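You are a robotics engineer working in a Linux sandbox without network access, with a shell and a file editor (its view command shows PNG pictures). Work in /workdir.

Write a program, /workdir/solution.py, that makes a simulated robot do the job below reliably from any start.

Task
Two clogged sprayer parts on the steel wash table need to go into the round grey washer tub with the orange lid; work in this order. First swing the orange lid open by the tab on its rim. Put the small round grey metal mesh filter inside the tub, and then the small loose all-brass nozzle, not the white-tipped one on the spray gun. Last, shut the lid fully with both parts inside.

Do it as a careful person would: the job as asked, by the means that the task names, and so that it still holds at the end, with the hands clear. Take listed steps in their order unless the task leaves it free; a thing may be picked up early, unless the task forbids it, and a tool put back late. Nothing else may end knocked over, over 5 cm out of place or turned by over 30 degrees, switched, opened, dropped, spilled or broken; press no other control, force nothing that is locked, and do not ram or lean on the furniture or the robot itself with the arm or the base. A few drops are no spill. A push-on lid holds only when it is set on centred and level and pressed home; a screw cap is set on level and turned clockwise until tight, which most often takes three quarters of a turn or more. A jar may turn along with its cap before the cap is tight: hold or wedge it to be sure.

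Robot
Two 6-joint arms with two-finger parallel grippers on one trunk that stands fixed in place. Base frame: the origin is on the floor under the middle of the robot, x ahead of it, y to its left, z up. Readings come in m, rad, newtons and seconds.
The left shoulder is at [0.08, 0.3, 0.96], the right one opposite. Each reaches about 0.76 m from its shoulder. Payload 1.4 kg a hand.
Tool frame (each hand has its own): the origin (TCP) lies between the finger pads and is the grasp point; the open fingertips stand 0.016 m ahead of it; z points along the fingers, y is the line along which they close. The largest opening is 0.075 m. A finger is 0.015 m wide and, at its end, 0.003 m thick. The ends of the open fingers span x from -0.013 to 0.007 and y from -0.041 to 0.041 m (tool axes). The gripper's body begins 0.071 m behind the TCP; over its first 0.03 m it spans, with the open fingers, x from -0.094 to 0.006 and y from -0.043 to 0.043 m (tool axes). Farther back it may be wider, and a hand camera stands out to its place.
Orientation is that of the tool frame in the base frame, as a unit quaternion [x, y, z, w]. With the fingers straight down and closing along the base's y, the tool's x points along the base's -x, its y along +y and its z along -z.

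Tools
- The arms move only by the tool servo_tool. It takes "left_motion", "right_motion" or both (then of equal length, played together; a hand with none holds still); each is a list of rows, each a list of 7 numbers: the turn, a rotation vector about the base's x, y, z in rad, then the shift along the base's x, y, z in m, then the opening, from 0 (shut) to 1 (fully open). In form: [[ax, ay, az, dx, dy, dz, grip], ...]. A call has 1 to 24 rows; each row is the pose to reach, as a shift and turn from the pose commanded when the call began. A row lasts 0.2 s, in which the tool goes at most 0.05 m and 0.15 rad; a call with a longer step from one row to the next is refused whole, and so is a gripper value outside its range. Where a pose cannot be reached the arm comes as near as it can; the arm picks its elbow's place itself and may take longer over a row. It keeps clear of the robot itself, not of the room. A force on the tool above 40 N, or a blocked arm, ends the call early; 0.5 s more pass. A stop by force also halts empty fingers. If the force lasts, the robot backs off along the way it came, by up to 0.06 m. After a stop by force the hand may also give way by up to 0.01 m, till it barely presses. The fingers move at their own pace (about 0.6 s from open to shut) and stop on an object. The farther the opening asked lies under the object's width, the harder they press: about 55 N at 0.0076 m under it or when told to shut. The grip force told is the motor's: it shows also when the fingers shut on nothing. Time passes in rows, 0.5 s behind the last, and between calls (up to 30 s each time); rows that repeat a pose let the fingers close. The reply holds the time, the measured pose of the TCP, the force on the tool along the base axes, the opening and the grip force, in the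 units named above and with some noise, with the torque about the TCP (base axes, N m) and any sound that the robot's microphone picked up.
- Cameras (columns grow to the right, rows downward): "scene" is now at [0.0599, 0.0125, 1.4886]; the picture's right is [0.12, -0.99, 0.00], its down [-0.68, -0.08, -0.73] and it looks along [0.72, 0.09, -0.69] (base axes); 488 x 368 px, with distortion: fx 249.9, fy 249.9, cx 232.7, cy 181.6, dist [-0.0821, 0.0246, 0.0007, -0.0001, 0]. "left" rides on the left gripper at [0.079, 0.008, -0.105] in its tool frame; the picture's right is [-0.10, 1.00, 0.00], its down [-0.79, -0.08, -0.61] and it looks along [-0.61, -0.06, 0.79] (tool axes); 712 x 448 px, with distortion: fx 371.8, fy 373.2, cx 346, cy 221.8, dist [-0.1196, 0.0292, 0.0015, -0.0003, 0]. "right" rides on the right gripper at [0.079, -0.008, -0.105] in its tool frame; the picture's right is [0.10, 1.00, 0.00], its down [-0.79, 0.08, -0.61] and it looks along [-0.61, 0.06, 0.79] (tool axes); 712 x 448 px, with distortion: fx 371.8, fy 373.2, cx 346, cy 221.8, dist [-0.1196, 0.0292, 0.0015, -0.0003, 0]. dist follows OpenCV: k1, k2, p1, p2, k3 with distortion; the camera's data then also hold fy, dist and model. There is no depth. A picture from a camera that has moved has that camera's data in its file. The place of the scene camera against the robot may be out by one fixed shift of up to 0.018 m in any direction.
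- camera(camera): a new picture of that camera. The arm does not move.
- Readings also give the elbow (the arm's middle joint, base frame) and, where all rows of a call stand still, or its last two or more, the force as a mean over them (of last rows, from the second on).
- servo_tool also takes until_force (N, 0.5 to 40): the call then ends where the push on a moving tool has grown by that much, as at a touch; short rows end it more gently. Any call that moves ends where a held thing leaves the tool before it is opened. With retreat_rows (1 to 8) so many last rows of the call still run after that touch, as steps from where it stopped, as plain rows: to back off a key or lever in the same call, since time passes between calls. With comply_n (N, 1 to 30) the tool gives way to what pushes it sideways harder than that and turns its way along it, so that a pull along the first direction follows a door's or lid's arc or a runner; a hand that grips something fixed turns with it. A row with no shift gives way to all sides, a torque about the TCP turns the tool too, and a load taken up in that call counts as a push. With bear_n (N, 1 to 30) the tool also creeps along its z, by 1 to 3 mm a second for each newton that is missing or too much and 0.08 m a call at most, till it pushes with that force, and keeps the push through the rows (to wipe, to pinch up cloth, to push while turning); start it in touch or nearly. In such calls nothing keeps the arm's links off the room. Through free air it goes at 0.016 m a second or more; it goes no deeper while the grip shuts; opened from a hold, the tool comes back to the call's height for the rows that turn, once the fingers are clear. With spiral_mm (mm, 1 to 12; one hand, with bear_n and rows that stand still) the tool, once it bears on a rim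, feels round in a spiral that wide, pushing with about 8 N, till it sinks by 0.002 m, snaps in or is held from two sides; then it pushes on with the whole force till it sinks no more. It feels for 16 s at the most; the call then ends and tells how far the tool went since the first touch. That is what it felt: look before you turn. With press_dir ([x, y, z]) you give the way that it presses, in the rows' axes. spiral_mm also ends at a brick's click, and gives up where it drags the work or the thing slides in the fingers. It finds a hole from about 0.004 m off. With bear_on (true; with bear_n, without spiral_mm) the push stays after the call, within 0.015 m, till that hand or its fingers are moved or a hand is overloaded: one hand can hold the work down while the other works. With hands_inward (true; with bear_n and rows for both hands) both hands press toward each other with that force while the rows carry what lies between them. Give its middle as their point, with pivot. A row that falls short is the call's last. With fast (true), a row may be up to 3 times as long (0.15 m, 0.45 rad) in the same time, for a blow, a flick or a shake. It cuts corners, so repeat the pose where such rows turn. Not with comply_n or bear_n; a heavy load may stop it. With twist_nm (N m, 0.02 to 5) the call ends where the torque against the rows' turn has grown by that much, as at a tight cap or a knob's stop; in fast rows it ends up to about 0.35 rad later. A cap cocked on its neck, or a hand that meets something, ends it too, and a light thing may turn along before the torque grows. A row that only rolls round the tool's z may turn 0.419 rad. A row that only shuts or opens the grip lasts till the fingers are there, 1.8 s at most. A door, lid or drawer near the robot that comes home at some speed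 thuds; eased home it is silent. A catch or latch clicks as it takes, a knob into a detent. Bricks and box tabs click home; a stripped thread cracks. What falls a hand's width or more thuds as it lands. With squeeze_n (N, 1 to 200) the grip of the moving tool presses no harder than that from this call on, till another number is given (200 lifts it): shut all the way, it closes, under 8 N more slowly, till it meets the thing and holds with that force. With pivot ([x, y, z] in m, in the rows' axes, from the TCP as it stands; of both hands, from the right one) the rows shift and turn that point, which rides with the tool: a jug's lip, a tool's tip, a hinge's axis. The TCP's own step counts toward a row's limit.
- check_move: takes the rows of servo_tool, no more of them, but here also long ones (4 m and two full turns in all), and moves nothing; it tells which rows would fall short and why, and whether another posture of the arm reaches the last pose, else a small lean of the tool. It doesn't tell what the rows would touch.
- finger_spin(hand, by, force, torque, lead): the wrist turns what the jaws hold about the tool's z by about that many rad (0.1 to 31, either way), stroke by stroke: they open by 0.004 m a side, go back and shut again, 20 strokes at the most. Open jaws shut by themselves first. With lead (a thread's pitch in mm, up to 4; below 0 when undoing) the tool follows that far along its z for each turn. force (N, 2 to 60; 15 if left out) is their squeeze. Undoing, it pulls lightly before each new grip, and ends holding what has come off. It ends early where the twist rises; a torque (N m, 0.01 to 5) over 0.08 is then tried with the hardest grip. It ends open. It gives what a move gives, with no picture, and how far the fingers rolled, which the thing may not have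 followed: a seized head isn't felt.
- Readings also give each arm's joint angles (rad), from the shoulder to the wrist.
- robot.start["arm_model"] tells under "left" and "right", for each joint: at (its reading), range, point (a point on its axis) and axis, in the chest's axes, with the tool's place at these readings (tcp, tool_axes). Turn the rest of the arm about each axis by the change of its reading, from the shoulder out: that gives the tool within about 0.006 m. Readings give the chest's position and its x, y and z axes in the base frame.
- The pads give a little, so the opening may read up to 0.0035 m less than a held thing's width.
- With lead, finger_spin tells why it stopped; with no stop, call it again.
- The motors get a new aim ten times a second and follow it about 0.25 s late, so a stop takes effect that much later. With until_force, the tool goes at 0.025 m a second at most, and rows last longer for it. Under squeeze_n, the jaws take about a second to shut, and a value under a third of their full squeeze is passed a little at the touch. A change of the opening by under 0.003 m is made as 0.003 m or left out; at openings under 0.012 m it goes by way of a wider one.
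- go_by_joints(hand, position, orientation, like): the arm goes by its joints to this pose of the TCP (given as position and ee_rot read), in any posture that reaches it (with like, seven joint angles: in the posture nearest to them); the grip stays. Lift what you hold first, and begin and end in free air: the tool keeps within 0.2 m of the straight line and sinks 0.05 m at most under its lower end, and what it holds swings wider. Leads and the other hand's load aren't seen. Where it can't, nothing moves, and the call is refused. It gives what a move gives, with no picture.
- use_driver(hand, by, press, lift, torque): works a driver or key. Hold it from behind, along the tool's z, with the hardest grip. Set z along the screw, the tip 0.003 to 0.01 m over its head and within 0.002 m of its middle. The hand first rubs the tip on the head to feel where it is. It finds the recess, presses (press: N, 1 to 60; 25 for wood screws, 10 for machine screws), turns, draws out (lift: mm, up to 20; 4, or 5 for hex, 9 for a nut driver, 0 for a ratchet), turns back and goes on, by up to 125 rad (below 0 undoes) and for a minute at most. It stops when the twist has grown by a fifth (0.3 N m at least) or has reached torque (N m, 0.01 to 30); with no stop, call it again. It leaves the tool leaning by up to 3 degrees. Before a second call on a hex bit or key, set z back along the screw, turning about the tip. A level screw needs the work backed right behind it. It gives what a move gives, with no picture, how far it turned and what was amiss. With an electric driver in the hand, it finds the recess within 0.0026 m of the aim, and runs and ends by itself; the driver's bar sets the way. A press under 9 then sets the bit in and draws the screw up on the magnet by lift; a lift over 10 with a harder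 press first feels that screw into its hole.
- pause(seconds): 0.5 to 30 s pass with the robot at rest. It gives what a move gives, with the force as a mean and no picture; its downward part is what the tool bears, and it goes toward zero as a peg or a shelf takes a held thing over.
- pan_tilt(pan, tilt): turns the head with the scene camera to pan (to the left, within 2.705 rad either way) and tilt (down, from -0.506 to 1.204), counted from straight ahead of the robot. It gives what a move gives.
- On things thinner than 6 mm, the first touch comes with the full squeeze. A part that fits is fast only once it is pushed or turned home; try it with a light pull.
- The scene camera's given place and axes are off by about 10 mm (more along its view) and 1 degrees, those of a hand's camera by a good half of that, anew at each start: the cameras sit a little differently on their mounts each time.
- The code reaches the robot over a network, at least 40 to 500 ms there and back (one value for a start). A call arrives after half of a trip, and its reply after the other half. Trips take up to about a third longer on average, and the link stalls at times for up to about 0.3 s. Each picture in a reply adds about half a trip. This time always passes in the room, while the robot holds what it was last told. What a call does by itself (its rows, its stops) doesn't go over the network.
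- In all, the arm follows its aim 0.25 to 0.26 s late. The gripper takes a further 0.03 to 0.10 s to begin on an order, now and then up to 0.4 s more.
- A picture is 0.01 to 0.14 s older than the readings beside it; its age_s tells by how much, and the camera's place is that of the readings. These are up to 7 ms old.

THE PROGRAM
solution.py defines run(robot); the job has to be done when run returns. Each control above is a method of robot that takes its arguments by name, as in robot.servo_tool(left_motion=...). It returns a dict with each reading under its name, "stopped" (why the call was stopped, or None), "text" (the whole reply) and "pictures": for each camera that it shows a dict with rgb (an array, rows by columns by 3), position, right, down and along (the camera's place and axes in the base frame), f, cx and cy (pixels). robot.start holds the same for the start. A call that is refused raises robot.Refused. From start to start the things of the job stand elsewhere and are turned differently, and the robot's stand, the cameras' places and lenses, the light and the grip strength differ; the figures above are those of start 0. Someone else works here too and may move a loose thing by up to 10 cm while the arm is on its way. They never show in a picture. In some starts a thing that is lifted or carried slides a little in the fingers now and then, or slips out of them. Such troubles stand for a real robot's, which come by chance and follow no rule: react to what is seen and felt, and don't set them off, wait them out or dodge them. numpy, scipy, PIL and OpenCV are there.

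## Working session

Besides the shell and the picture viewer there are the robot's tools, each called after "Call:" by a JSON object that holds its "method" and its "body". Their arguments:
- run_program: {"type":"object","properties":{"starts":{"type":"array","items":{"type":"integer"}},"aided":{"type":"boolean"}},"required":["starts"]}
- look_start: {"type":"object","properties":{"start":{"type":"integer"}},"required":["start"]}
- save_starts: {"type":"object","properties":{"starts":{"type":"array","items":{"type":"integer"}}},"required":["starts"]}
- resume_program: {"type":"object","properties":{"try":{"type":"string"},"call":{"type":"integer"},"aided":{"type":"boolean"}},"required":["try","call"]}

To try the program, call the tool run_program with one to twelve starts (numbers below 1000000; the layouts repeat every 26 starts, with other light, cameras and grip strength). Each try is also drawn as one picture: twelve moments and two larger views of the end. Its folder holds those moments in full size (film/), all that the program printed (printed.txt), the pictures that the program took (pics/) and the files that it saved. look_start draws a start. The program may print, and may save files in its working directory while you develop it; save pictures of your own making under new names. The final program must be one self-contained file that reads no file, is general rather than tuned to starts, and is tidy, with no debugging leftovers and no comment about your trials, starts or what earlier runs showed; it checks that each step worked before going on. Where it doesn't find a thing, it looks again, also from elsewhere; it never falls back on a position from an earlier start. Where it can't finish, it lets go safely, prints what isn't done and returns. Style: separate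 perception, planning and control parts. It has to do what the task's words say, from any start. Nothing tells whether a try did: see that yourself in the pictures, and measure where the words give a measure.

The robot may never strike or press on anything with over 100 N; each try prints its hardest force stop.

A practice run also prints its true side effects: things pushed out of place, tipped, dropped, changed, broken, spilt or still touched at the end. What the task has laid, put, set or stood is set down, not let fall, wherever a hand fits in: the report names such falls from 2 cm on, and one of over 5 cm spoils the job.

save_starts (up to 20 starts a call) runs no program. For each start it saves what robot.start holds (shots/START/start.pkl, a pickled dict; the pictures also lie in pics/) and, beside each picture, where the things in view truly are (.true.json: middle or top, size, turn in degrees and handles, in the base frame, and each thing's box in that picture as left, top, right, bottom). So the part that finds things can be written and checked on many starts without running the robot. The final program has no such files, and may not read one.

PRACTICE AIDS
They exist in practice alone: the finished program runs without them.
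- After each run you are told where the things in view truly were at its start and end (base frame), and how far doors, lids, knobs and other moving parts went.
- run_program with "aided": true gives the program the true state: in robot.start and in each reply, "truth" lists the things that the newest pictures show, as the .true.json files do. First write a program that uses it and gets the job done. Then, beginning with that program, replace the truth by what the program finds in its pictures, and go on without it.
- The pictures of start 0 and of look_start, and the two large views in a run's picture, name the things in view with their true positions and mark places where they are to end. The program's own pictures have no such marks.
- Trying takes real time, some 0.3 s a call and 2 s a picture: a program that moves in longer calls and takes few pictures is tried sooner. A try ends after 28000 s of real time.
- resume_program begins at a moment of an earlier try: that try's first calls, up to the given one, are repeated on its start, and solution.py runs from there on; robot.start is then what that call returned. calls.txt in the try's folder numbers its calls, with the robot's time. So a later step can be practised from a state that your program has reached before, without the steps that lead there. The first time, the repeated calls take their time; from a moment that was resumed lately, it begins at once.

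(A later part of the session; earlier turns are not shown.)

```bash
cd /workdir; cat src/job.py
```

```text
# ---------------------------------------------------------------------------
# The job
# ---------------------------------------------------------------------------

class Setback(Exception):
    """A step went wrong; a fresh look and another try may mend it."""


class Worker:
    """Moving about and looking: what all steps of the job share."""

    def __init__(self, robot):
        self.robot = robot
        self.arms = {side: Arm(robot.start, side) for side in SIDES}
        self.belief = Belief(self.arms)
        self.rig = Rig(robot, self.arms, self.belief)
        self.foamer = self.edge = None
        self.parked = set()
        self.loads = {}

    @property
    def room(self):
        return Room(self.belief.tub, self.foamer)

    @property
    def free_arms(self):
        return {side: arm for side, arm in self.arms.items() if side not in self.loads}

    def reach(self, side, width=None):
        width = self.rig.width(side) if width is None else width
        return Reach(self.arms[side], self.room, self.belief.angle, width, self.loads.get(side))

    def rest_posture(self, side):
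        out = 1 if side == "left" else -1
        rot = turn(UP * out * 0.27) @ turn([0, -0.9, 0]) @ np.diag([-1.0, 1.0, -1.0])
        return self.arms[side].inverse(np.array([0.42, out * 0.40, 1.10]), rot)[0]

    def move(self, side, path, step=0.04):
        if not self.rig.follow(side, path, step):
            raise Setback("the %s arm was stopped: %s" % (side, self.rig.reading["stopped"]))

    def fly(self, side, goal):
        """Takes a hand out of any tight place, and through free air to a posture."""
        self.withdraw(side)
        reach = self.reach(side)
        path = reach.route(self.rig.joints(side), goal)
        if path is None:
            raise Setback("there is no free way for the %s arm" % side)
        self.parked.discard(side)
        self.rig.trims[side] = np.zeros(6)
        self.move(side, path[1:], np.clip(np.percentile(reach.clearance(densify(path)), 20), 0.015, 0.04))

    def travel(self, side, goal):
        self.park("left" if side == "right" else "right")
        self.fly(side, goal)

    def park(self, side):
        if side not in self.parked:
            self.fly(side, self.rest_posture(side))
            self.parked.add(side)

    def park_both(self):
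        for side in SIDES:
            self.park(side)

    def withdraw(self, side):
        reach, q = self.reach(side), self.rig.joints(side)
        if reach.clearance(q)[0] < 0.012:
            self.move(side, reach.escape(q, 0.5 * UP - self.rig.pose(side)[1][:, 2])[1:], 0.015)

    def blockers(self, camera):
        """Balls for those parts of the arms that may hide something from a camera."""
        balls = []
        for side in SIDES:
            hand = np.vstack(hand_balls(side, self.rig.width(side)))
            own = side == camera
            middles, radii = self.arms[side].balls(self.rig.joints(side), hand)
            shown = np.nonzero(hand[:, 2] > -0.09)[0] if own else slice(None)
            balls.append(np.c_[middles[0], radii + (0.003 if own else 0.012)][shown])
        return np.vstack(balls)

    def snapshot(self, camera):
        return self.belief.camera(camera, self.rig.picture(camera))[0]

    def see_lid(self, camera):
        return self.belief.observe_lid(camera, self.rig.picture(camera), self.blockers(camera))

    def confirm_lid(self, side):
        """Makes sure, by a hand's camera or else by the head's, that the tub hasn't been moved."""
        if not self.see_lid(side) and self.see_lid("scene") is False:
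            raise Setback("the lid is not where it was")

    def raise_hands(self):
        """Lifts both hands, and learns from the fingers in their pictures how the cameras are mounted."""
        for side in SIDES:
            pos, rot = self.rig.pose(side)
            self.rig.follow(side, [self.arms[side].inverse(pos + 0.06 * UP, rot)[0], self.rest_posture(side)])
            self.parked.add(side)
            pos, rot = self.rig.read_pose(side)
            given = Camera(self.rig.picture(side))
            lens, axes = rot.T @ (given.place - pos), rot.T @ given.axes
            views = [Camera(picture, lens, axes) for picture in (self.robot.start["pictures"][side], given.picture)]
            self.belief.mounts[side] = (lens, axes, lens_shift(views, self.rig.width(side)))

    def get_ready(self):
        """Finds the tub and the things round it, and learns the errors of the arms and the cameras."""
        self.raise_hands()
        for pan, tilt in ((0.0, 0.78), (0.3, 0.7), (-0.3, 0.7), (0.0, 0.95)):
            self.robot.pan_tilt(pan=pan, tilt=tilt)
            picture = self.rig.picture("scene")
            if self.belief.find_tub(picture, self.blockers("scene")) and self.see_furniture(picture):
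                break
        else:
            raise Setback("the tub and the pump bottle behind it weren't found")
        for side in SIDES:
            self.survey_lid(side, 2)
        self.see_furniture(picture)

    def see_furniture(self, picture):
        camera = self.belief.camera("scene", picture)[0]
        foamer = find_foamer(camera)
        if foamer is not None:
            self.foamer, self.edge = foamer, find_table_edge(camera)
        return foamer is not None

    def regroup(self):
        """Clears the view and finds the tub anew."""
        self.park_both()
        self.belief.doubt(place=0.003, heading=0.02, angle=0.03)
        if self.see_lid("scene"):
            return
        self.belief.expect_angle(self.belief.angle, 0.5)
        if not self.belief.find_tub(self.rig.picture("scene"), self.blockers("scene")):
            if not any(self.survey_lid(side) for side in SIDES):
                raise Setback("the tub wasn't found")

    def view_of(self, side, places, odds, distance, unlike):
        return plan_view(self.reach(side, JAW), self.belief.mounts[side], self.rig.joints(side),
                         places, odds, distance, unlike)

    def survey_lid(self, side, views=1):
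        """Looks at the whole lid with a hand's camera; tells whether it was found."""
        tried, found = [], 0
        while found < views and len(tried) < views + 2:
            middle = self.belief.tub.from_lid([[HINGE + 0.01, 0, 0]], self.belief.angle)
            q = self.view_of(side, middle, np.ones(1), 0.32, tried)[1]
            if q is None:
                break
            self.travel(side, q)
            tried.append(q)
            found += bool(self.see_lid(side))
        return found > 0


class TubWork:
    """Turning the tub where its tab points away from the robot, out of good reach, and turning it back."""

    def __init__(self, worker, lid):
        self.worker, self.rig, self.belief, self.lid = worker, worker.rig, worker.belief, lid
        self.home = None            # where the tub stood, once it has been touched

    def present(self):
        tub = self.belief.tub
        if self.home is None and abs(wrap(tub.heading)) > math.radians(60):
            return
        self.home = home = self.home or tub
        x, y = home.middle[:2]
        nearer = np.clip(x - max(0.545, self.worker.edge + 0.13), 0, 0.035)
        sideways = math.radians(79 if y < 0.015 else -79)
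        self.bring(Tub(x - nearer, y, home.heading - wrap(home.heading) + sideways), 0.03, 0.25)

    def restore(self):
        if self.home:
            self.bring(self.home, 0.02, 0.15)
            self.lid.seat()

    def bring(self, goal, distance, angle):
        """Turns the tub, stroke by stroke, till it is within a distance and an angle of a goal."""
        for _ in range(5):
            tub = self.belief.tub
            if np.linalg.norm(tub.middle - goal.middle) < distance and abs(wrap(tub.heading - goal.heading)) < angle:
                return
            self.stroke(Tub(*goal.middle[:2], tub.heading + wrap(goal.heading - tub.heading)))
        raise Setback("the tub didn't follow the hand")

    def approach(self, grip):
        """Puts the open fingers round the hinge block; returns the tub as it was seen on the way."""
        worker, rig, side = self.worker, self.rig, grip.arm.side
        rig.set_grip(side, JAW)
        worker.travel(side, grip.lookout(self.belief.tub))
        worker.confirm_lid(side)
        tub = self.belief.tub
        rig.settle(side, grip.joints(tub, grip.STAND_OFF))
        rig.settle(side, grip.joints(tub, 0.02))
        free = rig.trims[side].copy()
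        if rig.settle(side, grip.joints(tub), tries=2) > 0.009:
            rig.trims[side] = free
            rig.follow(side, [grip.joints(tub, grip.STAND_OFF)], 0.015)
            raise Setback("a finger ran into the tub's hinge block")
        return tub

    def stroke(self, goal):
        worker, rig = self.worker, self.rig
        plan = plan_turn(worker.arms, worker.room, goal)
        if plan is None:
            raise Setback("the tub's hinge block is out of reach")
        grip, tubs = plan
        side = grip.arm.side
        start = self.approach(grip)
        unloaded, tub = rig.trims[side].copy(), start
        rig.set_grip(side, 0.0, squeeze=200)
        for place in tubs[1:] + 3 * tubs[-1:]:
            q = grip.joints(place)
            if rig.width(side) < 0.05 or rig.miss(side, q) < 0.004 or not rig.follow(side, [q], 0.012):
                break
            tub = place
            rig.learn(side, q, 0.7, effort=2.5)
        rig.trims[side] = unloaded
        rig.follow(side, [rig.joints(side)], 0.015)
        rig.set_grip(side, JAW)
        self.belief.mean[:3] = np.r_[tub.middle[:2], tub.heading]
        self.belief.doubt(place=0.015, heading=0.12)
        pos, rot = rig.pose(side)
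        worker.move(side, [grip.arm.inverse(pos - grip.STAND_OFF * rot[:, 2], rot)[0]], 0.015)
        worker.see_lid("scene")
        worker.regroup()


class LidWork:
    """Opening and shutting the lid."""

    AJAR = math.radians(2.5)
    HALF = math.radians(55)

    def __init__(self, worker):
        self.worker, self.rig, self.belief = worker, worker.rig, worker.belief

    def open(self):
        if self.belief.angle < 0.05:
            self.unlatch()
        for _ in range(4):
            if self.belief.angle > self.belief.tub.wide - 0.06:
                return
            self.swing(self.belief.tub.wide)
        raise Setback("the lid opened only %.0f degrees" % math.degrees(self.belief.angle))

    def swing(self, goal):
        poses = self.plan(goal)
        self.leave(poses[-1], self.stroke(poses))

    def shut(self):
        self.rig.clicks = 0
        for _ in range(4):
            self.push_down((10, 15, 20, 25, 30))
            if self.rig.clicks and self.belief.angle < 0.06:
                return
        raise Setback("the lid's catch didn't click")

    def seat(self):
        """Presses the shut lid down once more, after a pinch on its hinge has lifted it against the catch."""
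        self.rig.clicks = 0
        self.push_down((10,))
        if self.belief.angle > 0.03:
            self.shut()

    def push_down(self, forces):
        poses = self.plan(self.AJAR)
        unloaded = self.stroke(poses)
        if poses[-1].angle < self.AJAR + 0.01:
            self.press(poses[-1], forces)
        self.leave(poses[-1], unloaded)

    def plan(self, goal):
        start = self.belief.angle if goal > self.AJAR else max(self.belief.angle, self.AJAR + 0.05)
        poses = plan_stroke(self.worker.free_arms, self.worker.room, start, goal)
        if not poses:
            raise Setback("no finger can get at the lid")
        return poses

    def unlatch(self):
        pose = plan_flick(self.worker.free_arms, self.worker.room)
        if pose is None:
            raise Setback("no finger can get under the tab")
        self.approach(pose, RUN_UP)
        for height in (0.075, 0.095, 0.115, 0.135):
            self.flick(pose, height)
            if self.belief.angle > 0.05:
                return
        raise Setback("the lid's catch didn't let go")

    def way_out(self, pose, off):
        """Postures from just off a touch of the lid out into free air."""
        tub, touch = self.belief.tub, pose.touch
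        away = 0.3 * touch.face * tub.lid_axes(pose.angle)[:, 2] + 0.4 * UP - pose.pose(tub)[1][:, 2]
        return self.worker.reach(touch.arm.side, touch.width).escape(pose.joints(tub, off), away)

    def approach(self, pose, off):
        """Brings a finger to just off the lid, guided by the hand's camera."""
        side = pose.touch.arm.side
        self.worker.withdraw(side)
        self.rig.set_grip(side, pose.touch.width)
        self.worker.travel(side, self.way_out(pose, off)[-1])
        self.worker.confirm_lid(side)
        way = self.way_out(pose, off)
        self.rig.settle(side, way[-1], 0.003)
        self.worker.move(side, way[-2::-1], 0.012)
        self.worker.confirm_lid(side)
        self.rig.settle(side, pose.joints(self.belief.tub, off))

    def flick(self, pose, height):
        """Strikes up under the tab: the tub is too light to stay put under a slow pull against the catch."""
        side, tub = pose.touch.arm.side, self.belief.tub
        self.rig.settle(side, pose.joints(tub, RUN_UP))
        pos, rot = self.rig.aims[side]
        self.rig.send(side, [(pos + height * UP - 0.1 * height * tub.axes[:, 0], rot)], fast=True)
        self.rig.follow(side, [pose.joints(tub, RUN_UP)], 0.015)
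        self.belief.doubt(place=0.004, heading=0.03)
        self.belief.expect_angle(0.05, 0.15)
        if not any([self.worker.see_lid("scene"), self.worker.see_lid(side)]):
            raise Setback("the lid was lost from sight")

    def stroke(self, poses):
        """Pushes the lid along its arc, making up for what the soft arm gives way; returns the arm's trim unloaded."""
        side = poses[0].touch.arm.side
        self.approach(poses[0], 0.012)
        unloaded = self.rig.trims[side].copy()
        tub = self.belief.tub
        for a, b in zip(poses, poses[1:]):
            path = [a.toward(b, share).joints(tub) for share in (0.33, 0.67, 1.0)]
            if not self.rig.follow(side, path, 0.012):
                break
            self.rig.learn(side, path[-1], 0.6)
        return unloaded

    def press(self, pose, forces):
        """Presses the lid home in short pushes, each a little harder, till the catch clicks."""
        rig, arm = self.rig, pose.touch.arm
        q = rig.joints(arm.side)
        nib = rig.pose(arm.side)[1] @ pose.touch.nib
        give = arm.jacobian(q).T @ np.r_[-UP, np.cross(nib, -UP)] / arm.STIFFNESS
        for force in forces:
            if rig.clicks:
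                break
            down = rig.rows(arm.side, [q + force * give], 0.03)
            rig.send(arm.side, down + [down[-1]] * 2 + rig.rows(arm.side, [q], 0.04, down[-1]))

    def leave(self, pose, unloaded):
        side = pose.touch.arm.side
        self.belief.expect_angle(pose.angle, 0.12)
        self.belief.doubt(place=0.004, heading=0.03)
        self.rig.trims[side] = unloaded
        self.rig.follow(side, self.way_out(pose, 0.012), 0.012)
        self.worker.see_lid(side)
        self.worker.regroup()


class Seeker:
    """Finding one part, on the table or in the tub."""

    SURE = 0.5

    def __init__(self, worker, part):
        self.worker, self.belief, self.part = worker, worker.belief, part
        self.may_lie = False        # whether it may have toppled
        self.last_place = None
        self.finder = None          # of the newest picture
        self.views = []             # the arm, target and posture of each look so far

    def look(self, camera, cells, stances=None):
        """Sightings of the part in these cells in a new picture; the best comes first."""
        tub, angle = self.belief.tub, self.belief.angle
        self.finder = PartFinder(self.worker.snapshot(camera), self.part, self.worker.blockers(camera))

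        def search(stances):
            found = self.finder.search(cells, stances, lambda points, eye: tub.hides(points, eye, angle),
                                       8 if camera == "scene" else 3)
            return [sighting for sighting in found if sighting.middle[0] > self.worker.edge]
        found = search(stances or self.part.stances[:1])
        if self.may_lie and not stances and not (found and found[0].score > self.SURE + 0.12):
            lying = search(self.part.stances[1:])
            if lying and not (found and found[0].score > lying[0].score - 0.04):
                found = lying
        return found

    def sure(self, found):
        return found[0] if found and found[0].score > self.SURE else None

    def locate(self):
        """Looks with the hands' cameras where the part is likeliest to be; the head's camera gives hints."""
        tub, odds = self.belief.tub, Odds(self.belief.tub, self.worker.edge)
        likes = []
        if self.last_place is not None:
            odds.expect(self.last_place, 0.05)
        for count in range(14):
            if count == (0 if self.last_place is None else 2):
                self.worker.park_both()
                for sighting in self.look("scene", odds.cells, self.part.stances[:1]):
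                    odds.favour(sighting)
            side = self.go_to_view(odds)
            if side is None:
                odds.rule_out([])
                continue
            found = self.look(side, odds.cells)
            if self.sure(found):
                self.last_place = found[0].middle
                return found[0]
            places = odds.cells + 0.01 * UP
            odds.rule_out(self.finder.shows(places) & ~tub.hides(places, self.finder.camera.place, self.belief.angle))
            if found and found[0].score > 0.33 and all(np.linalg.norm(found[0].middle - like) > CELL for like in likes):
                likes.append(found[0].middle)
                odds.expect(found[0].middle, CELL / 2)
        self.may_lie = True
        raise Setback("the %s wasn't found" % self.part.name)

    def go_to_view(self, odds):
        """Takes a hand to where it sees the likeliest cell, in a way not yet tried; tells which hand, if any."""
        places = odds.cells + 0.01 * UP
        target, options = places[np.argmax(odds.weights)], []
        for side, distance in itertools.product(SIDES, (0.27, 0.35)):
            unlike = [q for arm, place, q in self.views if arm == side and np.linalg.norm(place - target) < 1.5 * CELL]
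            cost, q = self.worker.view_of(side, places, odds.weights, distance, unlike)
            options.append((cost + 4 * np.linalg.norm(self.worker.arms[side].points[0] - target), side, q))
        _, side, q = min(options, key=lambda option: option[0])
        if q is None:
            return None
        self.views.append((side, target, q))
        self.worker.rig.set_grip(side, JAW)
        self.worker.travel(side, q)
        return side

    def follow_up(self, side, sighting, tolerance):
        """Sees the part again from nearer, unless the tub is in the way; it must still be about where it was."""
        found = self.look(side, cells_round(sighting.middle, 0.02, TABLE), [sighting.stance])
        if found and found[0].score > self.SURE - 0.1 and np.linalg.norm(found[0].middle - sighting.middle) < tolerance:
            return found[0]
        if self.belief.tub.screens(sighting.middle, self.finder.camera.place[None], self.belief.angle)[0]:
            return sighting
        raise Setback("the %s is not where it was" % self.part.name)


class PartWork:
    """Taking one part from the table to the tub's floor."""

    def __init__(self, worker, lid, part, taken):
        self.worker, self.rig, self.belief = worker, worker.rig, worker.belief
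        self.lid, self.part, self.taken = lid, part, taken
        self.seeker = Seeker(worker, part)
        self.grasp = None           # while the part is held
        self.grasped = None         # where it was last taken from

    def put(self):
        if not self.holding():
            sighting = self.seeker.locate()
            if not self.inside(sighting.middle):
                self.pick(self.get_at(sighting), sighting)
        if self.holding():
            if self.belief.angle < self.belief.tub.wide - 0.15:
                self.lid.open()
            sighting = self.deposit()
        self.taken.append(self.belief.tub.axes.T @ (sighting.middle - self.belief.tub.middle))

    def holding(self):
        """Whether the part is still between the fingers."""
        side = self.grasp and self.grasp.arm.side
        if side and self.rig.width(side) < 0.008:
            self.seeker.last_place = self.rig.pose(side)[0]
            self.let_go(JAW)
        return self.grasp is not None

    def let_go(self, width):
        side, self.grasp = self.grasp.arm.side, None
        self.worker.loads.pop(side, None)
        self.rig.set_grip(side, width)

    def inside(self, place):
        return np.linalg.norm((place - self.belief.tub.middle)[..., :2], axis=-1) < 0.1

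    def taken_places(self):
        return [self.belief.tub.middle + self.belief.tub.axes @ place for place in self.taken]

    def get_at(self, sighting):
        """Plans the grasp. For a part that stands behind the hinge, the lid is lowered and a new try is called for."""
        def plan(angle):
            return plan_transfer(self.worker.arms, self.worker.room, angle, self.part, sighting,
                                 self.seeker.finder.clutter(sighting), self.taken_places())
        grasp = plan(self.belief.angle)
        cost = grasp.cost if grasp else np.inf
        if cost > 3 and self.belief.angle > self.lid.HALF + 0.2:
            easier = plan(self.lid.HALF)
            if easier and easier.cost < cost - 2:
                self.lid.swing(self.lid.HALF)
                raise Setback("the lid was in the way of the %s" % self.part.name)
        if grasp is None:
            raise Setback("the %s is out of reach" % self.part.name)
        return grasp

    def pick(self, grasp, sighting):
        worker, rig = self.worker, self.rig
        side = grasp.arm.side
        rig.set_grip(side, JAW)
        worker.travel(side, grasp.joints(sighting, grasp.HOVER))
        sighting = self.seeker.follow_up(side, sighting, 0.025)
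        rig.set_grip(side, grasp.width)
        rig.settle(side, grasp.joints(sighting, grasp.HOVER), 0.004)
        rig.settle(side, grasp.joints(sighting, grasp.NEAR))
        sighting = self.seeker.follow_up(side, sighting, 0.012)
        rig.settle(side, grasp.joints(sighting, grasp.NEAR), 0.003)
        rig.settle(side, grasp.joints(sighting), 0.0015)
        rig.set_grip(side, 0.0)
        self.grasp, self.grasped, self.seeker.may_lie = grasp, sighting, True
        worker.loads[side] = np.r_[grasp.load(sighting), self.part.radius]
        rig.follow(side, [grasp.joints(sighting, grasp.HOVER)], 0.012)
        if not self.holding():
            raise Setback("the %s slid out of the fingers" % self.part.name)

    def put_back(self):
        """Sets a part that is still held down where it was taken from."""
        if self.holding():
            grasp, side = self.grasp, self.grasp.arm.side
            self.worker.travel(side, grasp.joints(self.grasped, grasp.HOVER))
            self.rig.settle(side, grasp.joints(self.grasped, 0.002))
            self.let_go(grasp.width)
            self.rig.follow(side, [grasp.joints(self.grasped, grasp.HOVER)], 0.012)

    def deposit(self):
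        """Sets the held part on the tub's floor, and returns a sighting of it there."""
        worker, rig, side = self.worker, self.rig, self.grasp.arm.side
        load = worker.loads[side][:3]
        deposit = plan_deposit(self.grasp.arm, worker.room, self.belief.angle, self.part, load, self.grasp.rot[2],
                               self.taken_places())
        if deposit is None:
            raise Setback("the hand doesn't fit into the tub")
        way = deposit.STEPS[::-1]
        try:
            worker.travel(side, deposit.joints(self.belief.tub, way[0]))
            worker.confirm_lid(side)
            tub = self.belief.tub
            rig.settle(side, deposit.joints(tub, way[0]), 0.003)
            for lift in way[1:]:
                worker.move(side, [deposit.joints(tub, lift)], 0.012)
                rig.learn(side, deposit.joints(tub, lift), 0.6)
            rig.settle(side, deposit.joints(tub), 0.004, 1)
        finally:
            held = self.holding()
        pos, rot = rig.pose(side)
        self.seeker.last_place = pos + rot @ load
        low = self.seeker.last_place[2] - self.part.height / 2 - TUB_FLOOR < 0.042
        if held and low:
            self.let_go(rig.width(side) + 0.013)
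        rig.follow(side, [deposit.joints(tub, lift) for lift in deposit.STEPS[1:]], 0.012)
        if self.holding():
            raise Setback("the hand didn't get down into the tub")
        rig.set_grip(side, JAW)
        found = self.seeker.look(side, cells_round(tub.middle, 0.07, TUB_FLOOR))
        sighting = self.seeker.sure(found) or self.seeker.locate()
        if not self.inside(sighting.middle):
            raise Setback("the %s lies outside the tub" % self.part.name)
        return sighting


def persist(worker, step, tries):
    """Carries out a step, and after a setback looks again and repeats it. Returns the last trouble, if it failed."""
    trouble = None
    for _ in range(tries):
        try:
            if trouble:
                worker.regroup()
            step()
            return None
        except (Setback, worker.robot.Refused) as setback:
            trouble = str(setback)
    return trouble


def run(robot):
    worker = Worker(robot)
    lid, taken = LidWork(worker), []
    tub = TubWork(worker, lid)
    parts = [PartWork(worker, lid, part, taken) for part in (FILTER, NOZZLE)]
    steps = [("find the tub", worker.get_ready, 1), ("get at the tab", tub.present, 4), ("open the lid", lid.open, 3),
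             *(("put the %s into the tub" % work.part.name, work.put, 9) for work in parts),
             ("shut the lid", lid.shut, 3), ("leave the tub as it stood", tub.restore, 5)]
    for done, (_, step, tries) in enumerate(steps):
        trouble = persist(worker, step, tries)
        if trouble:
            for last_step in [work.put_back for work in parts] + [worker.park_both]:
                persist(worker, last_step, 2)
            print("Not done: %s (%s)." % ("; ".join(name for name, _, _ in steps[done:]), trouble))
            return
    print("Done: both parts are in the tub and the lid is shut.")
```

```bash
cd /workdir; cat src/planning.py
```

```text
# ---------------------------------------------------------------------------
# Planning: poses and paths in joint space that keep clear of the room
# ---------------------------------------------------------------------------

def orientation_grid(directions=600, rolls=24):
    """Evenly spread tool orientations that point neither up nor back."""
    k = np.arange(directions) + 0.5
    height, bearing = 1 - 2 * k / directions, k * np.pi * (3 - math.sqrt(5))
    z = np.c_[np.sqrt(1 - height ** 2) * np.cos(bearing), np.sqrt(1 - height ** 2) * np.sin(bearing), height]
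    z = z[(z[:, 2] < 0.6) & (z[:, 0] > -0.5)]
    y = unit(np.cross(UP, z))
    frames = np.stack([np.cross(y, z), y, z], 2)
    return (frames[:, None] @ turn(np.outer(np.arange(rolls) * 2 * np.pi / rolls, UP))).reshape(-1, 3, 3)


ORIENTATIONS = orientation_grid()


def shortfall(value, wanted):
    """A cost that is 0 from the wanted value up, and 1 at a value of 0."""
    return np.maximum(1 - value / wanted, 0) ** 2


def densify(path, step=0.04):
    rows = [path[0]]
    for a, b in zip(path, path[1:]):
        rows += list(np.linspace(a, b, int(np.abs(b - a).max() / step) + 2)[1:])
    return np.array(rows)


class Reach:
    """One arm in the room, with the lid at a given angle and the fingers at a given opening."""

    def __init__(self, arm, room, angle, width, load=None, bare=None):
        self.arm, self.room, self.angle, self.width, self.bare = arm, room, angle, width, bare
        plus, minus, rest = hand_balls(arm.side, width)
        self.hand = np.vstack([plus, minus, rest] + ([] if load is None else [load]))
        ends = np.nonzero(plus[:, 2] > -0.025)[0]
        self.ends = {1: ends, -1: ends + len(plus), 0: np.r_[ends, ends + len(plus)]}

    def gaps(self, q):
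        """For each joint row and each ball, the room left to the lid's plate and to everything else."""
        middles, radii = self.arm.balls(q, self.hand)
        plate, others = self.room.gaps(middles, self.angle, self.bare)
        return plate - radii, others - radii

    def clearance(self, q):
        return np.minimum(*self.gaps(q)).min(1)

    def escape(self, q, prefer, wanted=0.03, legs=3):
        """A way of straight legs out of a tight pose, as joint rows from that pose on."""
        path = [q]
        spread = np.vstack([[0, 0, 0], 0.45 * ORIENTATIONS[::24 * 7, :, 2], -0.45 * ORIENTATIONS[::24 * 7, :, 2]])
        steps = np.array([0.008, 0.02, 0.035, 0.05])
        for _ in range(legs):
            pos, rot = self.arm.forward(path[-1])
            ways = unit(np.vstack([unit(prefer) + spread, unit(prefer) + 2.5 * spread[1:]]))
            rows, slack = self.arm.inverse((pos + ways[:, None] * steps[:, None]).reshape(-1, 3), rot[None])
            room = np.minimum(*self.gaps(rows))
            cost = shortfall(room, wanted).max(1) + 0.1 * shortfall(room, 2 * wanted).mean(1) + 5.0 * (slack < 0.02)
            best = np.argmin(cost.reshape(len(ways), -1) @ [1, 1, 1, 1.5] - 0.5 * ways @ unit(prefer))
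            path += list(rows.reshape(len(ways), -1, 6)[best])
            if self.clearance(path[-1])[0] >= wanted:
                break
        return path

    def route(self, start, goal):
        """A free path between two postures, with as wide a margin as can be found; or None."""
        ends = np.array([start, goal])
        at_ends = self.clearance(ends) - 0.003
        for margin in (0.03, 0.02, 0.012):
            def advance(a, b):
                """The last free posture on the straight way from a to b."""
                rows = densify([a, b])
                apart = np.abs(rows[:, None] - ends).max(2)
                needed = np.minimum((at_ends + margin * apart).min(1), margin)
                blocked = (self.clearance(rows) < needed) | ~(self.workable(rows) | (apart.min(1) < 0.3))
                return rows[max(np.argmax(blocked) - 2, 0)] if blocked.any() else b
            paths = [self._connect(start, goal, advance, np.random.default_rng(seed)) for seed in range(3)]
            paths = [self._shorten(path, advance) for path in paths if path]
            if paths:
                return min(paths, key=lambda path: np.linalg.norm(np.diff(path, axis=0), axis=1).sum())
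        return None

    def _connect(self, start, goal, advance, rng):
        """Grows a tree of free postures from either end till the two meet."""
        if advance(start, goal) is goal:
            return [start, goal]
        low, high = self.arm.limits.T
        trees = [[[start]], [[goal]]]
        for attempt in range(200):
            pos, rot = self.arm.forward(start + (goal - start) * np.clip(rng.normal(0.5, 0.5), 0, 1))
            shifted, slack = self.arm.inverse(pos + rng.normal([0, 0, 0.06], 0.05), rot)
            via = shifted if slack > 0.1 else self.arm.inverse(pos, rot)[0]
            via = np.clip(via + rng.normal(0, 0.05 + attempt / 300, 6), low + 0.15, high - 0.15)
            branches = []
            for tree in trees[::1 if attempt % 2 else -1]:
                branch = min(tree, key=lambda branch: np.linalg.norm(branch[-1] - via))
                via = advance(branch[-1], via)
                branches.append(branch + [via])
                if np.abs(via - branch[-1]).max() > 0.05:
                    tree.append(branches[-1])
            if branches[0][-1] is branches[1][-1]:
                first, second = branches[::1 if attempt % 2 else -1]
                return first + second[-2::-1]
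        return None

    def workable(self, q):
        """Whether the servo, which is given poses, can be led through these postures."""
        back, slack = self.arm.inverse(*self.arm.forward(q))
        return (slack > 0.02) & (np.abs(back - q).max(1) < 0.05)

    @staticmethod
    def _shorten(path, advance):
        path = path if len(path) == 2 else list(densify(path, 0.2))
        short, k = [path[0]], 0
        while k < len(path) - 1:
            k = next((j for j in range(len(path) - 1, k + 1, -1) if advance(path[k], path[j]) is path[j]), k + 1)
            short.append(path[k])
        return short


def plan_view(reach, mount, now, places, odds, distance, unlike):
    """The cost of the best posture that shows a hand's camera the likeliest place and others too, and that posture.

    The places have to lie in the upper half of the picture, which the fingers leave open."""
    lens, axes, _ = mount
    tub, target, ray = reach.room.tub, places[np.argmax(odds)], unit(axes @ [0, -0.31, 1])
    rots = ORIENTATIONS[ORIENTATIONS[:, 2] @ ray < -0.35]
    eyes = target - distance * rots @ ray
    q, slack = reach.arm.inverse(eyes - rots @ lens, rots)
    ok = slack > 0.12
    if ok.any():
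        ok[ok] = reach.clearance(q[ok]) > 0.035
    if not ok.any():
        return np.inf, None
    q, eyes, rots = q[ok], eyes[ok], rots[ok]
    cost = (2.5 * rots[:, 2] @ ray + 0.3 * np.linalg.norm(q - now, axis=1) + 5 * distance
            + 5 * tub.hides(np.tile(target, (len(q), 1)), eyes, reach.angle))
    if unlike:
        cost += np.maximum(1.8 - cdist(q, unlike).min(1), 0)
    best = np.argsort(cost)[:80]
    x, y, z = np.moveaxis((places - eyes[best, None]) @ rots[best] @ axes, -1, 0)
    seen = (np.abs(x) < 0.75 * z) & (np.abs(y + 0.33 * z) < 0.17 * z) & (z < 0.45)
    view, place = np.nonzero(seen)
    seen[view, place] = ~tub.hides(places[place], eyes[best[view]], reach.angle)
    cost = cost[best] - np.log(seen @ odds / odds.max() + 0.3)
    return cost.min(), q[best[np.argmin(cost)]]


UNDER, TOP = -1, 1
NIB = np.array([-0.002, 0.0, TIP])      # the middle of a finger's end, on its pad
STATIONS = np.linspace(TIP, -0.03, 14)
FINGER_END = finger_balls(np.c_[STATIONS, np.array([np.interp(-STATIONS, -FINGER[:, 0], c) for c in FINGER.T[1:]]).T])


class Touch:
    """One way of touching the lid: with the +y or -y finger of an open hand (1, -1), or with a shut hand (0)."""

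    def __init__(self, arm, finger, face):
        self.arm, self.finger, self.face = arm, finger, face
        self.width = JAW if finger else 0.0
        self.nib = NIB + [0, finger * JAW / 2, 0]
        self.mirrors = [finger] if finger else [1, -1]

    def positions(self, tub, angle, rots, spots):
        """Where the TCP is when the finger just touches, with its end over these spots of the lid's plane."""
        balls = np.vstack([FINGER_END * [1, m, 1, 1] for m in self.mirrors])
        rel = (balls[:, :3] - NIB) @ (tub.lid_axes(angle).T @ rots).transpose(0, 2, 1)
        beside = tub.outline_gap(rel[..., 0] + spots[:, :1], rel[..., 1] + spots[:, 1:])
        bulge = np.sqrt(np.maximum(balls[:, 3] ** 2 - beside ** 2, 0)) - self.face * rel[..., 2]
        height = np.where(beside < balls[:, 3], bulge, 0).max(1) * self.face + (LID_TOP if self.face == TOP else LID_UNDER)
        return tub.from_lid(np.c_[spots, height], angle) - rots @ self.nib

    def ramp(self, tub, angle, rots):
        """The sine of the slope at which the finger meets the lid's edge; from 0 down its end meets the face."""
        edges = unit([(x, m * y, -1) for m in self.mirrors for x in (0, -0.5) for y in (0, 0.2)])
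        return ((-self.face * tub.lid_axes(angle)[:, 2] @ rots) @ edges.T).max(1)

    def clearance(self, reach, q):
        """The room left round the arm, but for the touch itself."""
        plate, others = reach.gaps(q)
        plate[:, reach.ends[self.finger]] = 1
        return np.minimum(plate, others).min(1)


def touches(arms, face):
    return [Touch(arm, finger, face) for arm in arms.values() for finger in (1, -1, 0)]


def search(cost_of, rots, extras, scatter, scales=(1.0, 0.5, 0.25)):
    """The cheapest pair of orientation and further numbers: from the given ones, then round the best of them."""
    rng = np.random.default_rng(0)
    costs = cost_of(rots, extras)
    for scale in scales:
        best = np.argsort(costs)[:15]
        best = np.repeat(best[np.isfinite(costs[best])], 25)
        if not len(best):
            return np.inf, None, None
        noise = scale * (np.arange(len(best)) % 25 > 0)[:, None]
        rots = rots[best] @ turn(noise * rng.normal(0, 0.09, (len(best), 3)))
        extras = extras[best] + noise * rng.normal(0, scatter, extras[best].shape)
        costs = cost_of(rots, extras)
    best = np.argmin(costs)
    return costs[best], rots[best], extras[best]


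def all_pairs(rots, extras):
    extras = np.array(extras, float)
    return np.repeat(rots, len(extras), 0), np.tile(extras, (len(rots), 1))


class LidPose:
    """A touch at one spot of the lid, kept in the tub's axes so that it follows a new estimate of the tub."""

    def __init__(self, touch, tub, angle, rot, spot, cost=0.0):
        self.touch, self.angle, self.spot, self.cost = touch, angle, np.array(spot), cost
        self.rot = tub.axes.T @ rot

    def pose(self, tub, off=0.0):
        rot = tub.axes @ self.rot
        pos = self.touch.positions(tub, self.angle, rot[None], self.spot[None])[0]
        return pos + off * self.touch.face * tub.lid_axes(self.angle)[:, 2], rot

    def joints(self, tub, off=0.0):
        return self.touch.arm.inverse(*self.pose(tub, off))[0]

    def toward(self, other, share):
        rot = turn(share * rotvec_of(other.rot @ self.rot.T)) @ self.rot
        return LidPose(self.touch, Tub(0, 0, 0), self.angle + share * (other.angle - self.angle), rot,
                       self.spot + share * (other.spot - self.spot))


RUN_UP = 0.025


def plan_flick(arms, room):
    """The best pose from which a finger can strike up under the tab of the shut lid."""
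    tub, best = room.tub, None
    for touch in touches(arms, UNDER):
        if not touch.finger:
            continue
        arm, reach = touch.arm, Reach(touch.arm, room, 0.0, touch.width)

        def cost_of(rots, spots):
            costs = np.full(len(rots), np.inf)
            pos = touch.positions(tub, 0.0, rots, spots)
            rows, slacks = zip(*(arm.inverse(pos + lift * UP, rots) for lift in (0, -RUN_UP, 0.06)))
            slack = np.min(slacks, 0)
            ok = slack > 0.03
            if ok.any():
                room_left = np.minimum(*(touch.clearance(reach, q[ok]) for q in rows[:2]))
                hold = np.minimum(TAB_END - spots[ok, 0], TAB_HALF - np.abs(spots[ok, 1]))
                costs[ok] = (4 * shortfall(room_left, 0.015) + 4 * shortfall(hold, 0.016) + shortfall(slack[ok], 0.3)
                             + 2 * np.maximum(touch.ramp(tub, 0.0, rots[ok]) + 0.1, 0) ** 2
                             + 1 + touch.finger * rots[ok, 2, 1])
            return costs
        level = ORIENTATIONS[-touch.finger * ORIENTATIONS[:, 2, 1] > 0.6]
        cost, rot, spot = search(cost_of, *all_pairs(level, [(0.240, 0.0)]), 0.003)
        if np.isfinite(cost) and (best is None or cost < best.cost):
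            best = LidPose(touch, tub, 0.0, rot, spot, cost)
    return best


class BlockGrip:
    """A pinch across the hinge block, by which the tub can be turned on the table."""

    STAND_OFF = 0.04

    def __init__(self, arm, lean, mirrored):
        self.arm = arm
        self.rot = turn([0, -lean, 0]) @ np.diag([1.0, -1.0, -1.0] if mirrored else [-1.0, 1.0, -1.0])

    def pose(self, tub, off):
        rot = tub.axes @ self.rot
        return tub.middle + tub.axes @ [-0.1105, 0, 0.896] - rot @ (NIB + off * UP), rot

    def joints(self, tub, off=0.0):
        return self.arm.inverse(*self.pose(tub, off))[0]

    def lookout(self, tub):
        """The posture before the pinch, raised from the shoulder till the camera sees the lid's top."""
        (pos, rot), q = self.pose(tub, self.STAND_OFF), self.joints(tub, self.STAND_OFF)
        q[1] += max(HINGE_Z + 0.06 - (pos + rot @ LENS)[2], 0) / self.arm.jacobian(q)[2, 1]
        return q

    def cost(self, room):
        """How awkward the pinch is with the tub where the room has it."""
        rows, slacks = zip(*(self.arm.inverse(*self.pose(room.tub, off)) for off in (0.0, self.STAND_OFF)))
        if min(slacks) < 0.06:
            return np.inf
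        reach = Reach(self.arm, room, 0.0, JAW)
        gaps = np.minimum(*reach.gaps(np.array(rows)))
        gaps[:, reach.ends[0]] += 0.012
        return 4 * shortfall(gaps.min(), 0.018) + 2 * shortfall(min(slacks), 0.35) if gaps.min() > 0.005 else np.inf


def plan_turn(arms, room, goal):
    """The pinch that takes the tub well on toward a goal, and the tub's places on the way; or None."""
    ends = [np.r_[tub.middle[:2], tub.heading] for tub in (room.tub, goal)]
    tubs = [Tub(*row) for row in np.linspace(*ends, int(abs(goal.heading - room.tub.heading) / 0.14) + 3)]
    best = (np.inf, None)
    for arm, lean, mirrored in itertools.product(arms.values(), np.arange(0.4, 1.35, 0.1), (False, True)):
        grip, worst = BlockGrip(arm, lean, mirrored), 0.0
        for k, tub in enumerate(tubs):
            worst = max(worst, grip.cost(Room(tub, room.foamer)))
            if worst > best[0] or worst == np.inf:
                break
            left = len(tubs) - 1 - k
            total = worst + 0.3 * left + (left > 0)
            if k >= 2 and total < best[0]:
                best = (total, (grip, tubs[:k + 1]))
    return best[1]


# Where a finger may push the lid: the spot, how far the finger's end reaches past it, and a cost.
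HOLDS = {UNDER: [(0.235, 0, 0.010, 0.0), (0.240, 0, -0.002, 0.5)],
         TOP: [(0.232, 0, 0.014, 0.0), (0.240, 0, 0.0, 0.5), (0.195, 0, 0.0, 0.5)]}
RIM_HOLDS = [(0.185, 0.06, 0.005, 0.8), (0.185, -0.06, 0.005, 0.8), (0.15, 0.085, 0.005, 1.2), (0.15, -0.085, 0.005, 1.2)]


def plan_stroke(arms, room, start, goal):
    """Lid poses that push the lid from one angle as far toward another as one touch does well."""
    face = UNDER if goal > start else TOP
    angles = np.linspace(start, goal, int(abs(goal - start) / 0.15) + 2)
    options = [_stroke_with(touch, room, angles) for touch in touches(arms, face)]
    return min(options, key=lambda option: option[0])[1]


def _stroke_with(touch, room, angles):
    tub, arm = room.tub, touch.arm
    layers, best = [], (np.inf, None, None)
    for k, angle in enumerate(angles):
        rots = ORIENTATIONS[touch.ramp(tub, angle, ORIENTATIONS) < 0.55]
        rough, slack = arm.inverse(tub.from_lid([0.225, 0, 0], angle) - rots @ touch.nib, rots)
        keep = slack > -0.05
        if layers and keep.any():
            keep[keep] = cdist(rough[keep], layers[-1]["q"], "chebyshev").min(1) < 0.5
        if not keep.any():
            break
        rots, kinds = all_pairs(rots[keep], HOLDS[touch.face] + (RIM_HOLDS if touch.face == TOP and angle > 1.2 else []))
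        spots = kinds[:, :2] + kinds[:, 2:3] * (rots[:, :, 2] @ tub.lid_axes(angle))[:, :2]
        q, slack = arm.inverse(touch.positions(tub, angle, rots, spots), rots)
        room_left = np.where(slack > 0.05, 1.0, -1.0)
        room_left[slack > 0.05] = touch.clearance(Reach(arm, room, angle, touch.width), q[slack > 0.05])
        cost = (4 * shortfall(room_left, 0.025) + 2 * shortfall(slack, 0.3) + kinds[:, 3]
                + 4 * np.maximum(touch.ramp(tub, angle, rots), 0) ** 2)
        cost = np.where(room_left > 0.003, cost * (1 if layers else 2), np.inf)
        back = np.zeros(len(q), int)
        if layers:
            apart = cdist(q, layers[-1]["q"])
            ways = np.where(apart < 0.55, 5 * apart ** 2, np.inf) + layers[-1]["cost"] + 20 * cdist(spots, layers[-1]["spot"])
            back = ways.argmin(1)
            cost += ways.min(1)
        live = np.argsort(cost)[:min(600, np.isfinite(cost).sum())]
        if not len(live):
            break
        layers.append({"q": q[live], "rot": rots[live], "spot": spots[live], "cost": cost[live], "back": back[live]})
        left = len(angles) - 1 - k
        total = layers[-1]["cost"][0] + 2.5 * left + 4 * (left > 0)
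        if k >= min(2, len(angles) - 1) and total < best[0]:
            best = (total, k, 0)
    total, last, node = best
    poses = []
    for k in range(last, -1, -1) if last else ():
        layer = layers[k]
        poses.insert(0, LidPose(touch, tub, angles[k], layer["rot"][node], layer["spot"][node], layer["cost"][node]))
        node = layer["back"][node]
    return total, poses


FINE = (1.0, 1.0, 0.7, 0.5, 0.35, 0.25)
PINCH = np.array([-0.0035, 0.0, 0.011])     # the point of the pads that is put on a part's axis


class Grasp:
    """A way of pinching a part: the tool's orientation, and the opening that it comes down with."""

    HOVER, NEAR = 0.07, 0.022

    def __init__(self, arm, part, rot, cost=0.0):
        self.arm, self.part, self.rot, self.cost = arm, part, rot, cost
        self.width = 2 * part.radius + 0.028

    def positions(self, rots, sighting):
        """Where the TCP is when the pads lie on the part's axis, as low down as it is to be held."""
        foot = sighting.middle[2] - self.part.half_height(sighting.stance)
        pads = np.vstack([(FINGER_END + [0, self.part.grip_radius, 0, 0]) * [1, m, 1, 1] for m in (1, -1)])
        lowest = (pads[:, :3] @ rots[:, 2].T - pads[:, 3:]).min(0)
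        return np.c_[sighting.middle[:2] - rots[:, :2] @ PINCH, foot + self.part.overhang(sighting.stance) - lowest]

    def joints(self, sighting, lift=0.0):
        return self.arm.inverse(self.positions(self.rot[None], sighting)[0] + lift * self.retreat(self.rot), self.rot)[0]

    @staticmethod
    def retreat(rots):
        return unit(UP - rots[..., 2])

    def load(self, sighting):
        """The held part's middle in the tool frame."""
        return self.rot.T @ (sighting.middle - self.positions(self.rot[None], sighting)[0])


def plan_grasp(arm, room, angle, part, sighting, lean, clutter):
    """The best grasp with the tool leaning by about lean toward its camera, and the fingers clear of clutter."""
    grasp = Grasp(arm, part, None)
    reach = Reach(arm, room, angle, grasp.width, bare=sighting.middle)
    low = reach.hand[reach.hand[:, 2] > -0.025]
    yaws, leans, lists = (grid.ravel() for grid in np.meshgrid(
        np.arange(-np.pi, np.pi, 0.07), np.arange(-0.56, 0.8, 0.07), [-0.17, 0.0, 0.17]))
    rots = Rotation.from_euler("ZXY", np.c_[yaws, lists, -leans]).as_matrix() @ np.diag([-1.0, 1.0, -1.0])
    pos = grasp.positions(rots, sighting)
    rows, slacks = zip(*(arm.inverse(pos + lift * grasp.retreat(rots), rots) for lift in (0, grasp.HOVER)))
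    slack = np.min(slacks, 0)
    ok = slack > 0.05
    if not ok.any():
        return None
    rots, pos, leans, lists = rots[ok], pos[ok], leans[ok], lists[ok]
    gaps = np.minimum(*reach.gaps(rows[0][ok]))
    gaps[:, reach.ends[0]] += 0.015
    room_left = np.minimum(gaps.min(1), reach.clearance(rows[1][ok]))
    cost = (6 * shortfall(room_left, 0.02) + 2 * shortfall(slack[ok], 0.3) + ((leans - lean) / 0.3) ** 2
            + 0.05 * np.sum((rows[0][ok] - arm.at) ** 2, 1) + 6 * np.abs(lists)
            + 3 * room.tub.screens(sighting.middle, pos + grasp.NEAR * grasp.retreat(rots) + rots @ LENS, angle))
    if not part.upright(sighting.stance):
        cost += 20 * (rots[:, :, 1] @ sighting.stance[:, 2]) ** 2
    if len(clutter):
        fingers = (low[:, :3] @ rots.transpose(0, 2, 1) + pos[:, None])[..., :2]
        cost += 3 * shortfall(cKDTree(clutter[:, :2]).query(fingers)[0] - low[:, 3], 0.018).max(1)
    best = np.argmin(np.where(room_left > 0, cost, np.inf))
    return Grasp(arm, part, rots[best], cost[best]) if room_left[best] > 0 else None


class Deposit:
    """A straight way down into the tub to where a part is let go, kept in the tub's axes."""

    STEPS = np.array([0.0, 0.025, 0.05, 0.08, 0.12])

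    def __init__(self, arm, rot, pos, way, fall, cost):
        self.arm, self.rot, self.pos, self.way, self.fall, self.cost = arm, rot, pos, way, fall, cost

    def joints(self, tub, lift=0.0):
        return self.arm.inverse(tub.middle + tub.axes @ (self.pos + lift * self.way), tub.axes @ self.rot)[0]


def plan_deposit(arm, room, angle, part, load, up, taken=()):
    """The best way to set a part on the tub's floor; load is its middle in the tool frame, up its way up there.

    The further numbers that are sought are the part's place, its height over the floor, and the way's lean."""
    tub = room.tub
    reach = Reach(arm, room, angle, 2 * part.grip_radius + 0.012, load=np.r_[load, part.radius])
    near_floor = np.r_[reach.ends[0], len(reach.hand) - 1]

    def way_of(extras):
        return unit(np.c_[10 * extras[:, 3:], np.ones(len(extras))])

    def place_of(rots, extras):
        return tub.middle + np.c_[extras[:, :2], TUB_FLOOR + part.height / 2 + np.abs(extras[:, 2])] - rots @ load

    def cost_of(rots, extras, steps=Deposit.STEPS):
        costs = np.full(len(rots), np.inf)
        rows, slacks = zip(*(arm.inverse(place_of(rots, extras) + step * way_of(extras), rots) for step in steps))
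        slack = np.min(slacks, 0)
        ok = (slack > 0.04) & (np.hypot(*extras[:, :2].T) < 0.068) & (np.abs(extras[:, 2]) < 0.036)
        if ok.any():
            gaps = np.array([np.minimum(*reach.gaps(q[ok])) for q in rows])
            gaps[0][:, near_floor] += 0.015
            tight = shortfall(gaps.min(2), 0.016 + 0.08 * steps[:, None])
            askew = 2 - 2 * rots[ok, 2] @ up
            costs[ok] = (5 * tight.max(0) + 3 * tight.mean(0) + shortfall(slack[ok], 0.25) + 3 * askew
                         + (extras[ok, 2] / 0.02) ** 2)
        for place in taken:
            costs += 12 * shortfall(np.linalg.norm(extras[:, :2] + tub.middle[:2] - place[:2], axis=1), 0.055)
        return costs
    spots = box_grid([0.05, 0.05], [5, 5])
    spots = spots[np.hypot(*spots.T) < 0.06]
    rots = ORIENTATIONS[(ORIENTATIONS[:, 2, 2] < -0.55) & (np.abs(ORIENTATIONS[:, 2, 1]) < 0.7)]
    rots, extras = all_pairs(rots, np.c_[spots, np.tile([0.012, 0, 0], (len(spots), 1))])
    rough = np.argsort(cost_of(rots, extras, Deposit.STEPS[:1]))[:150]
    rots, extras = np.repeat(rots[rough], 9, 0), np.repeat(extras[rough], 9, 0)
    extras[:, 3:] = np.tile(box_grid([0.04, 0.04], [3, 3]), (len(rough), 1))
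    cost, rot, extra = search(cost_of, rots, extras, [0.008, 0.008, 0.006, 0.015, 0.015], FINE)
    if rot is None:
        return None
    pos = place_of(rot[None], extra[None])[0] - tub.middle
    return Deposit(arm, tub.axes.T @ rot, tub.axes.T @ pos, tub.axes.T @ way_of(extra[None])[0], abs(extra[2]), cost)


def plan_transfer(arms, room, angle, part, sighting, clutter, taken):
    """The grasp, by either arm and with the lid at this angle, that best suits the way into the open tub."""
    best = (np.inf, None)
    for arm in sorted(arms.values(), key=lambda arm: np.linalg.norm(arm.points[0][:2] - sighting.middle[:2])):
        for lean in (0.45, -0.35, 0.1):
            grasp = plan_grasp(arm, room, angle, part, sighting, lean, clutter)
            if grasp is None or grasp.cost > best[0]:
                continue
            deposit = plan_deposit(arm, room, room.tub.wide, part, grasp.load(sighting), grasp.rot[2], taken)
            if deposit and grasp.cost + deposit.cost < best[0]:
                best = (grasp.cost + deposit.cost, grasp)
        if best[0] < 3:
            break
    return best[1]
```

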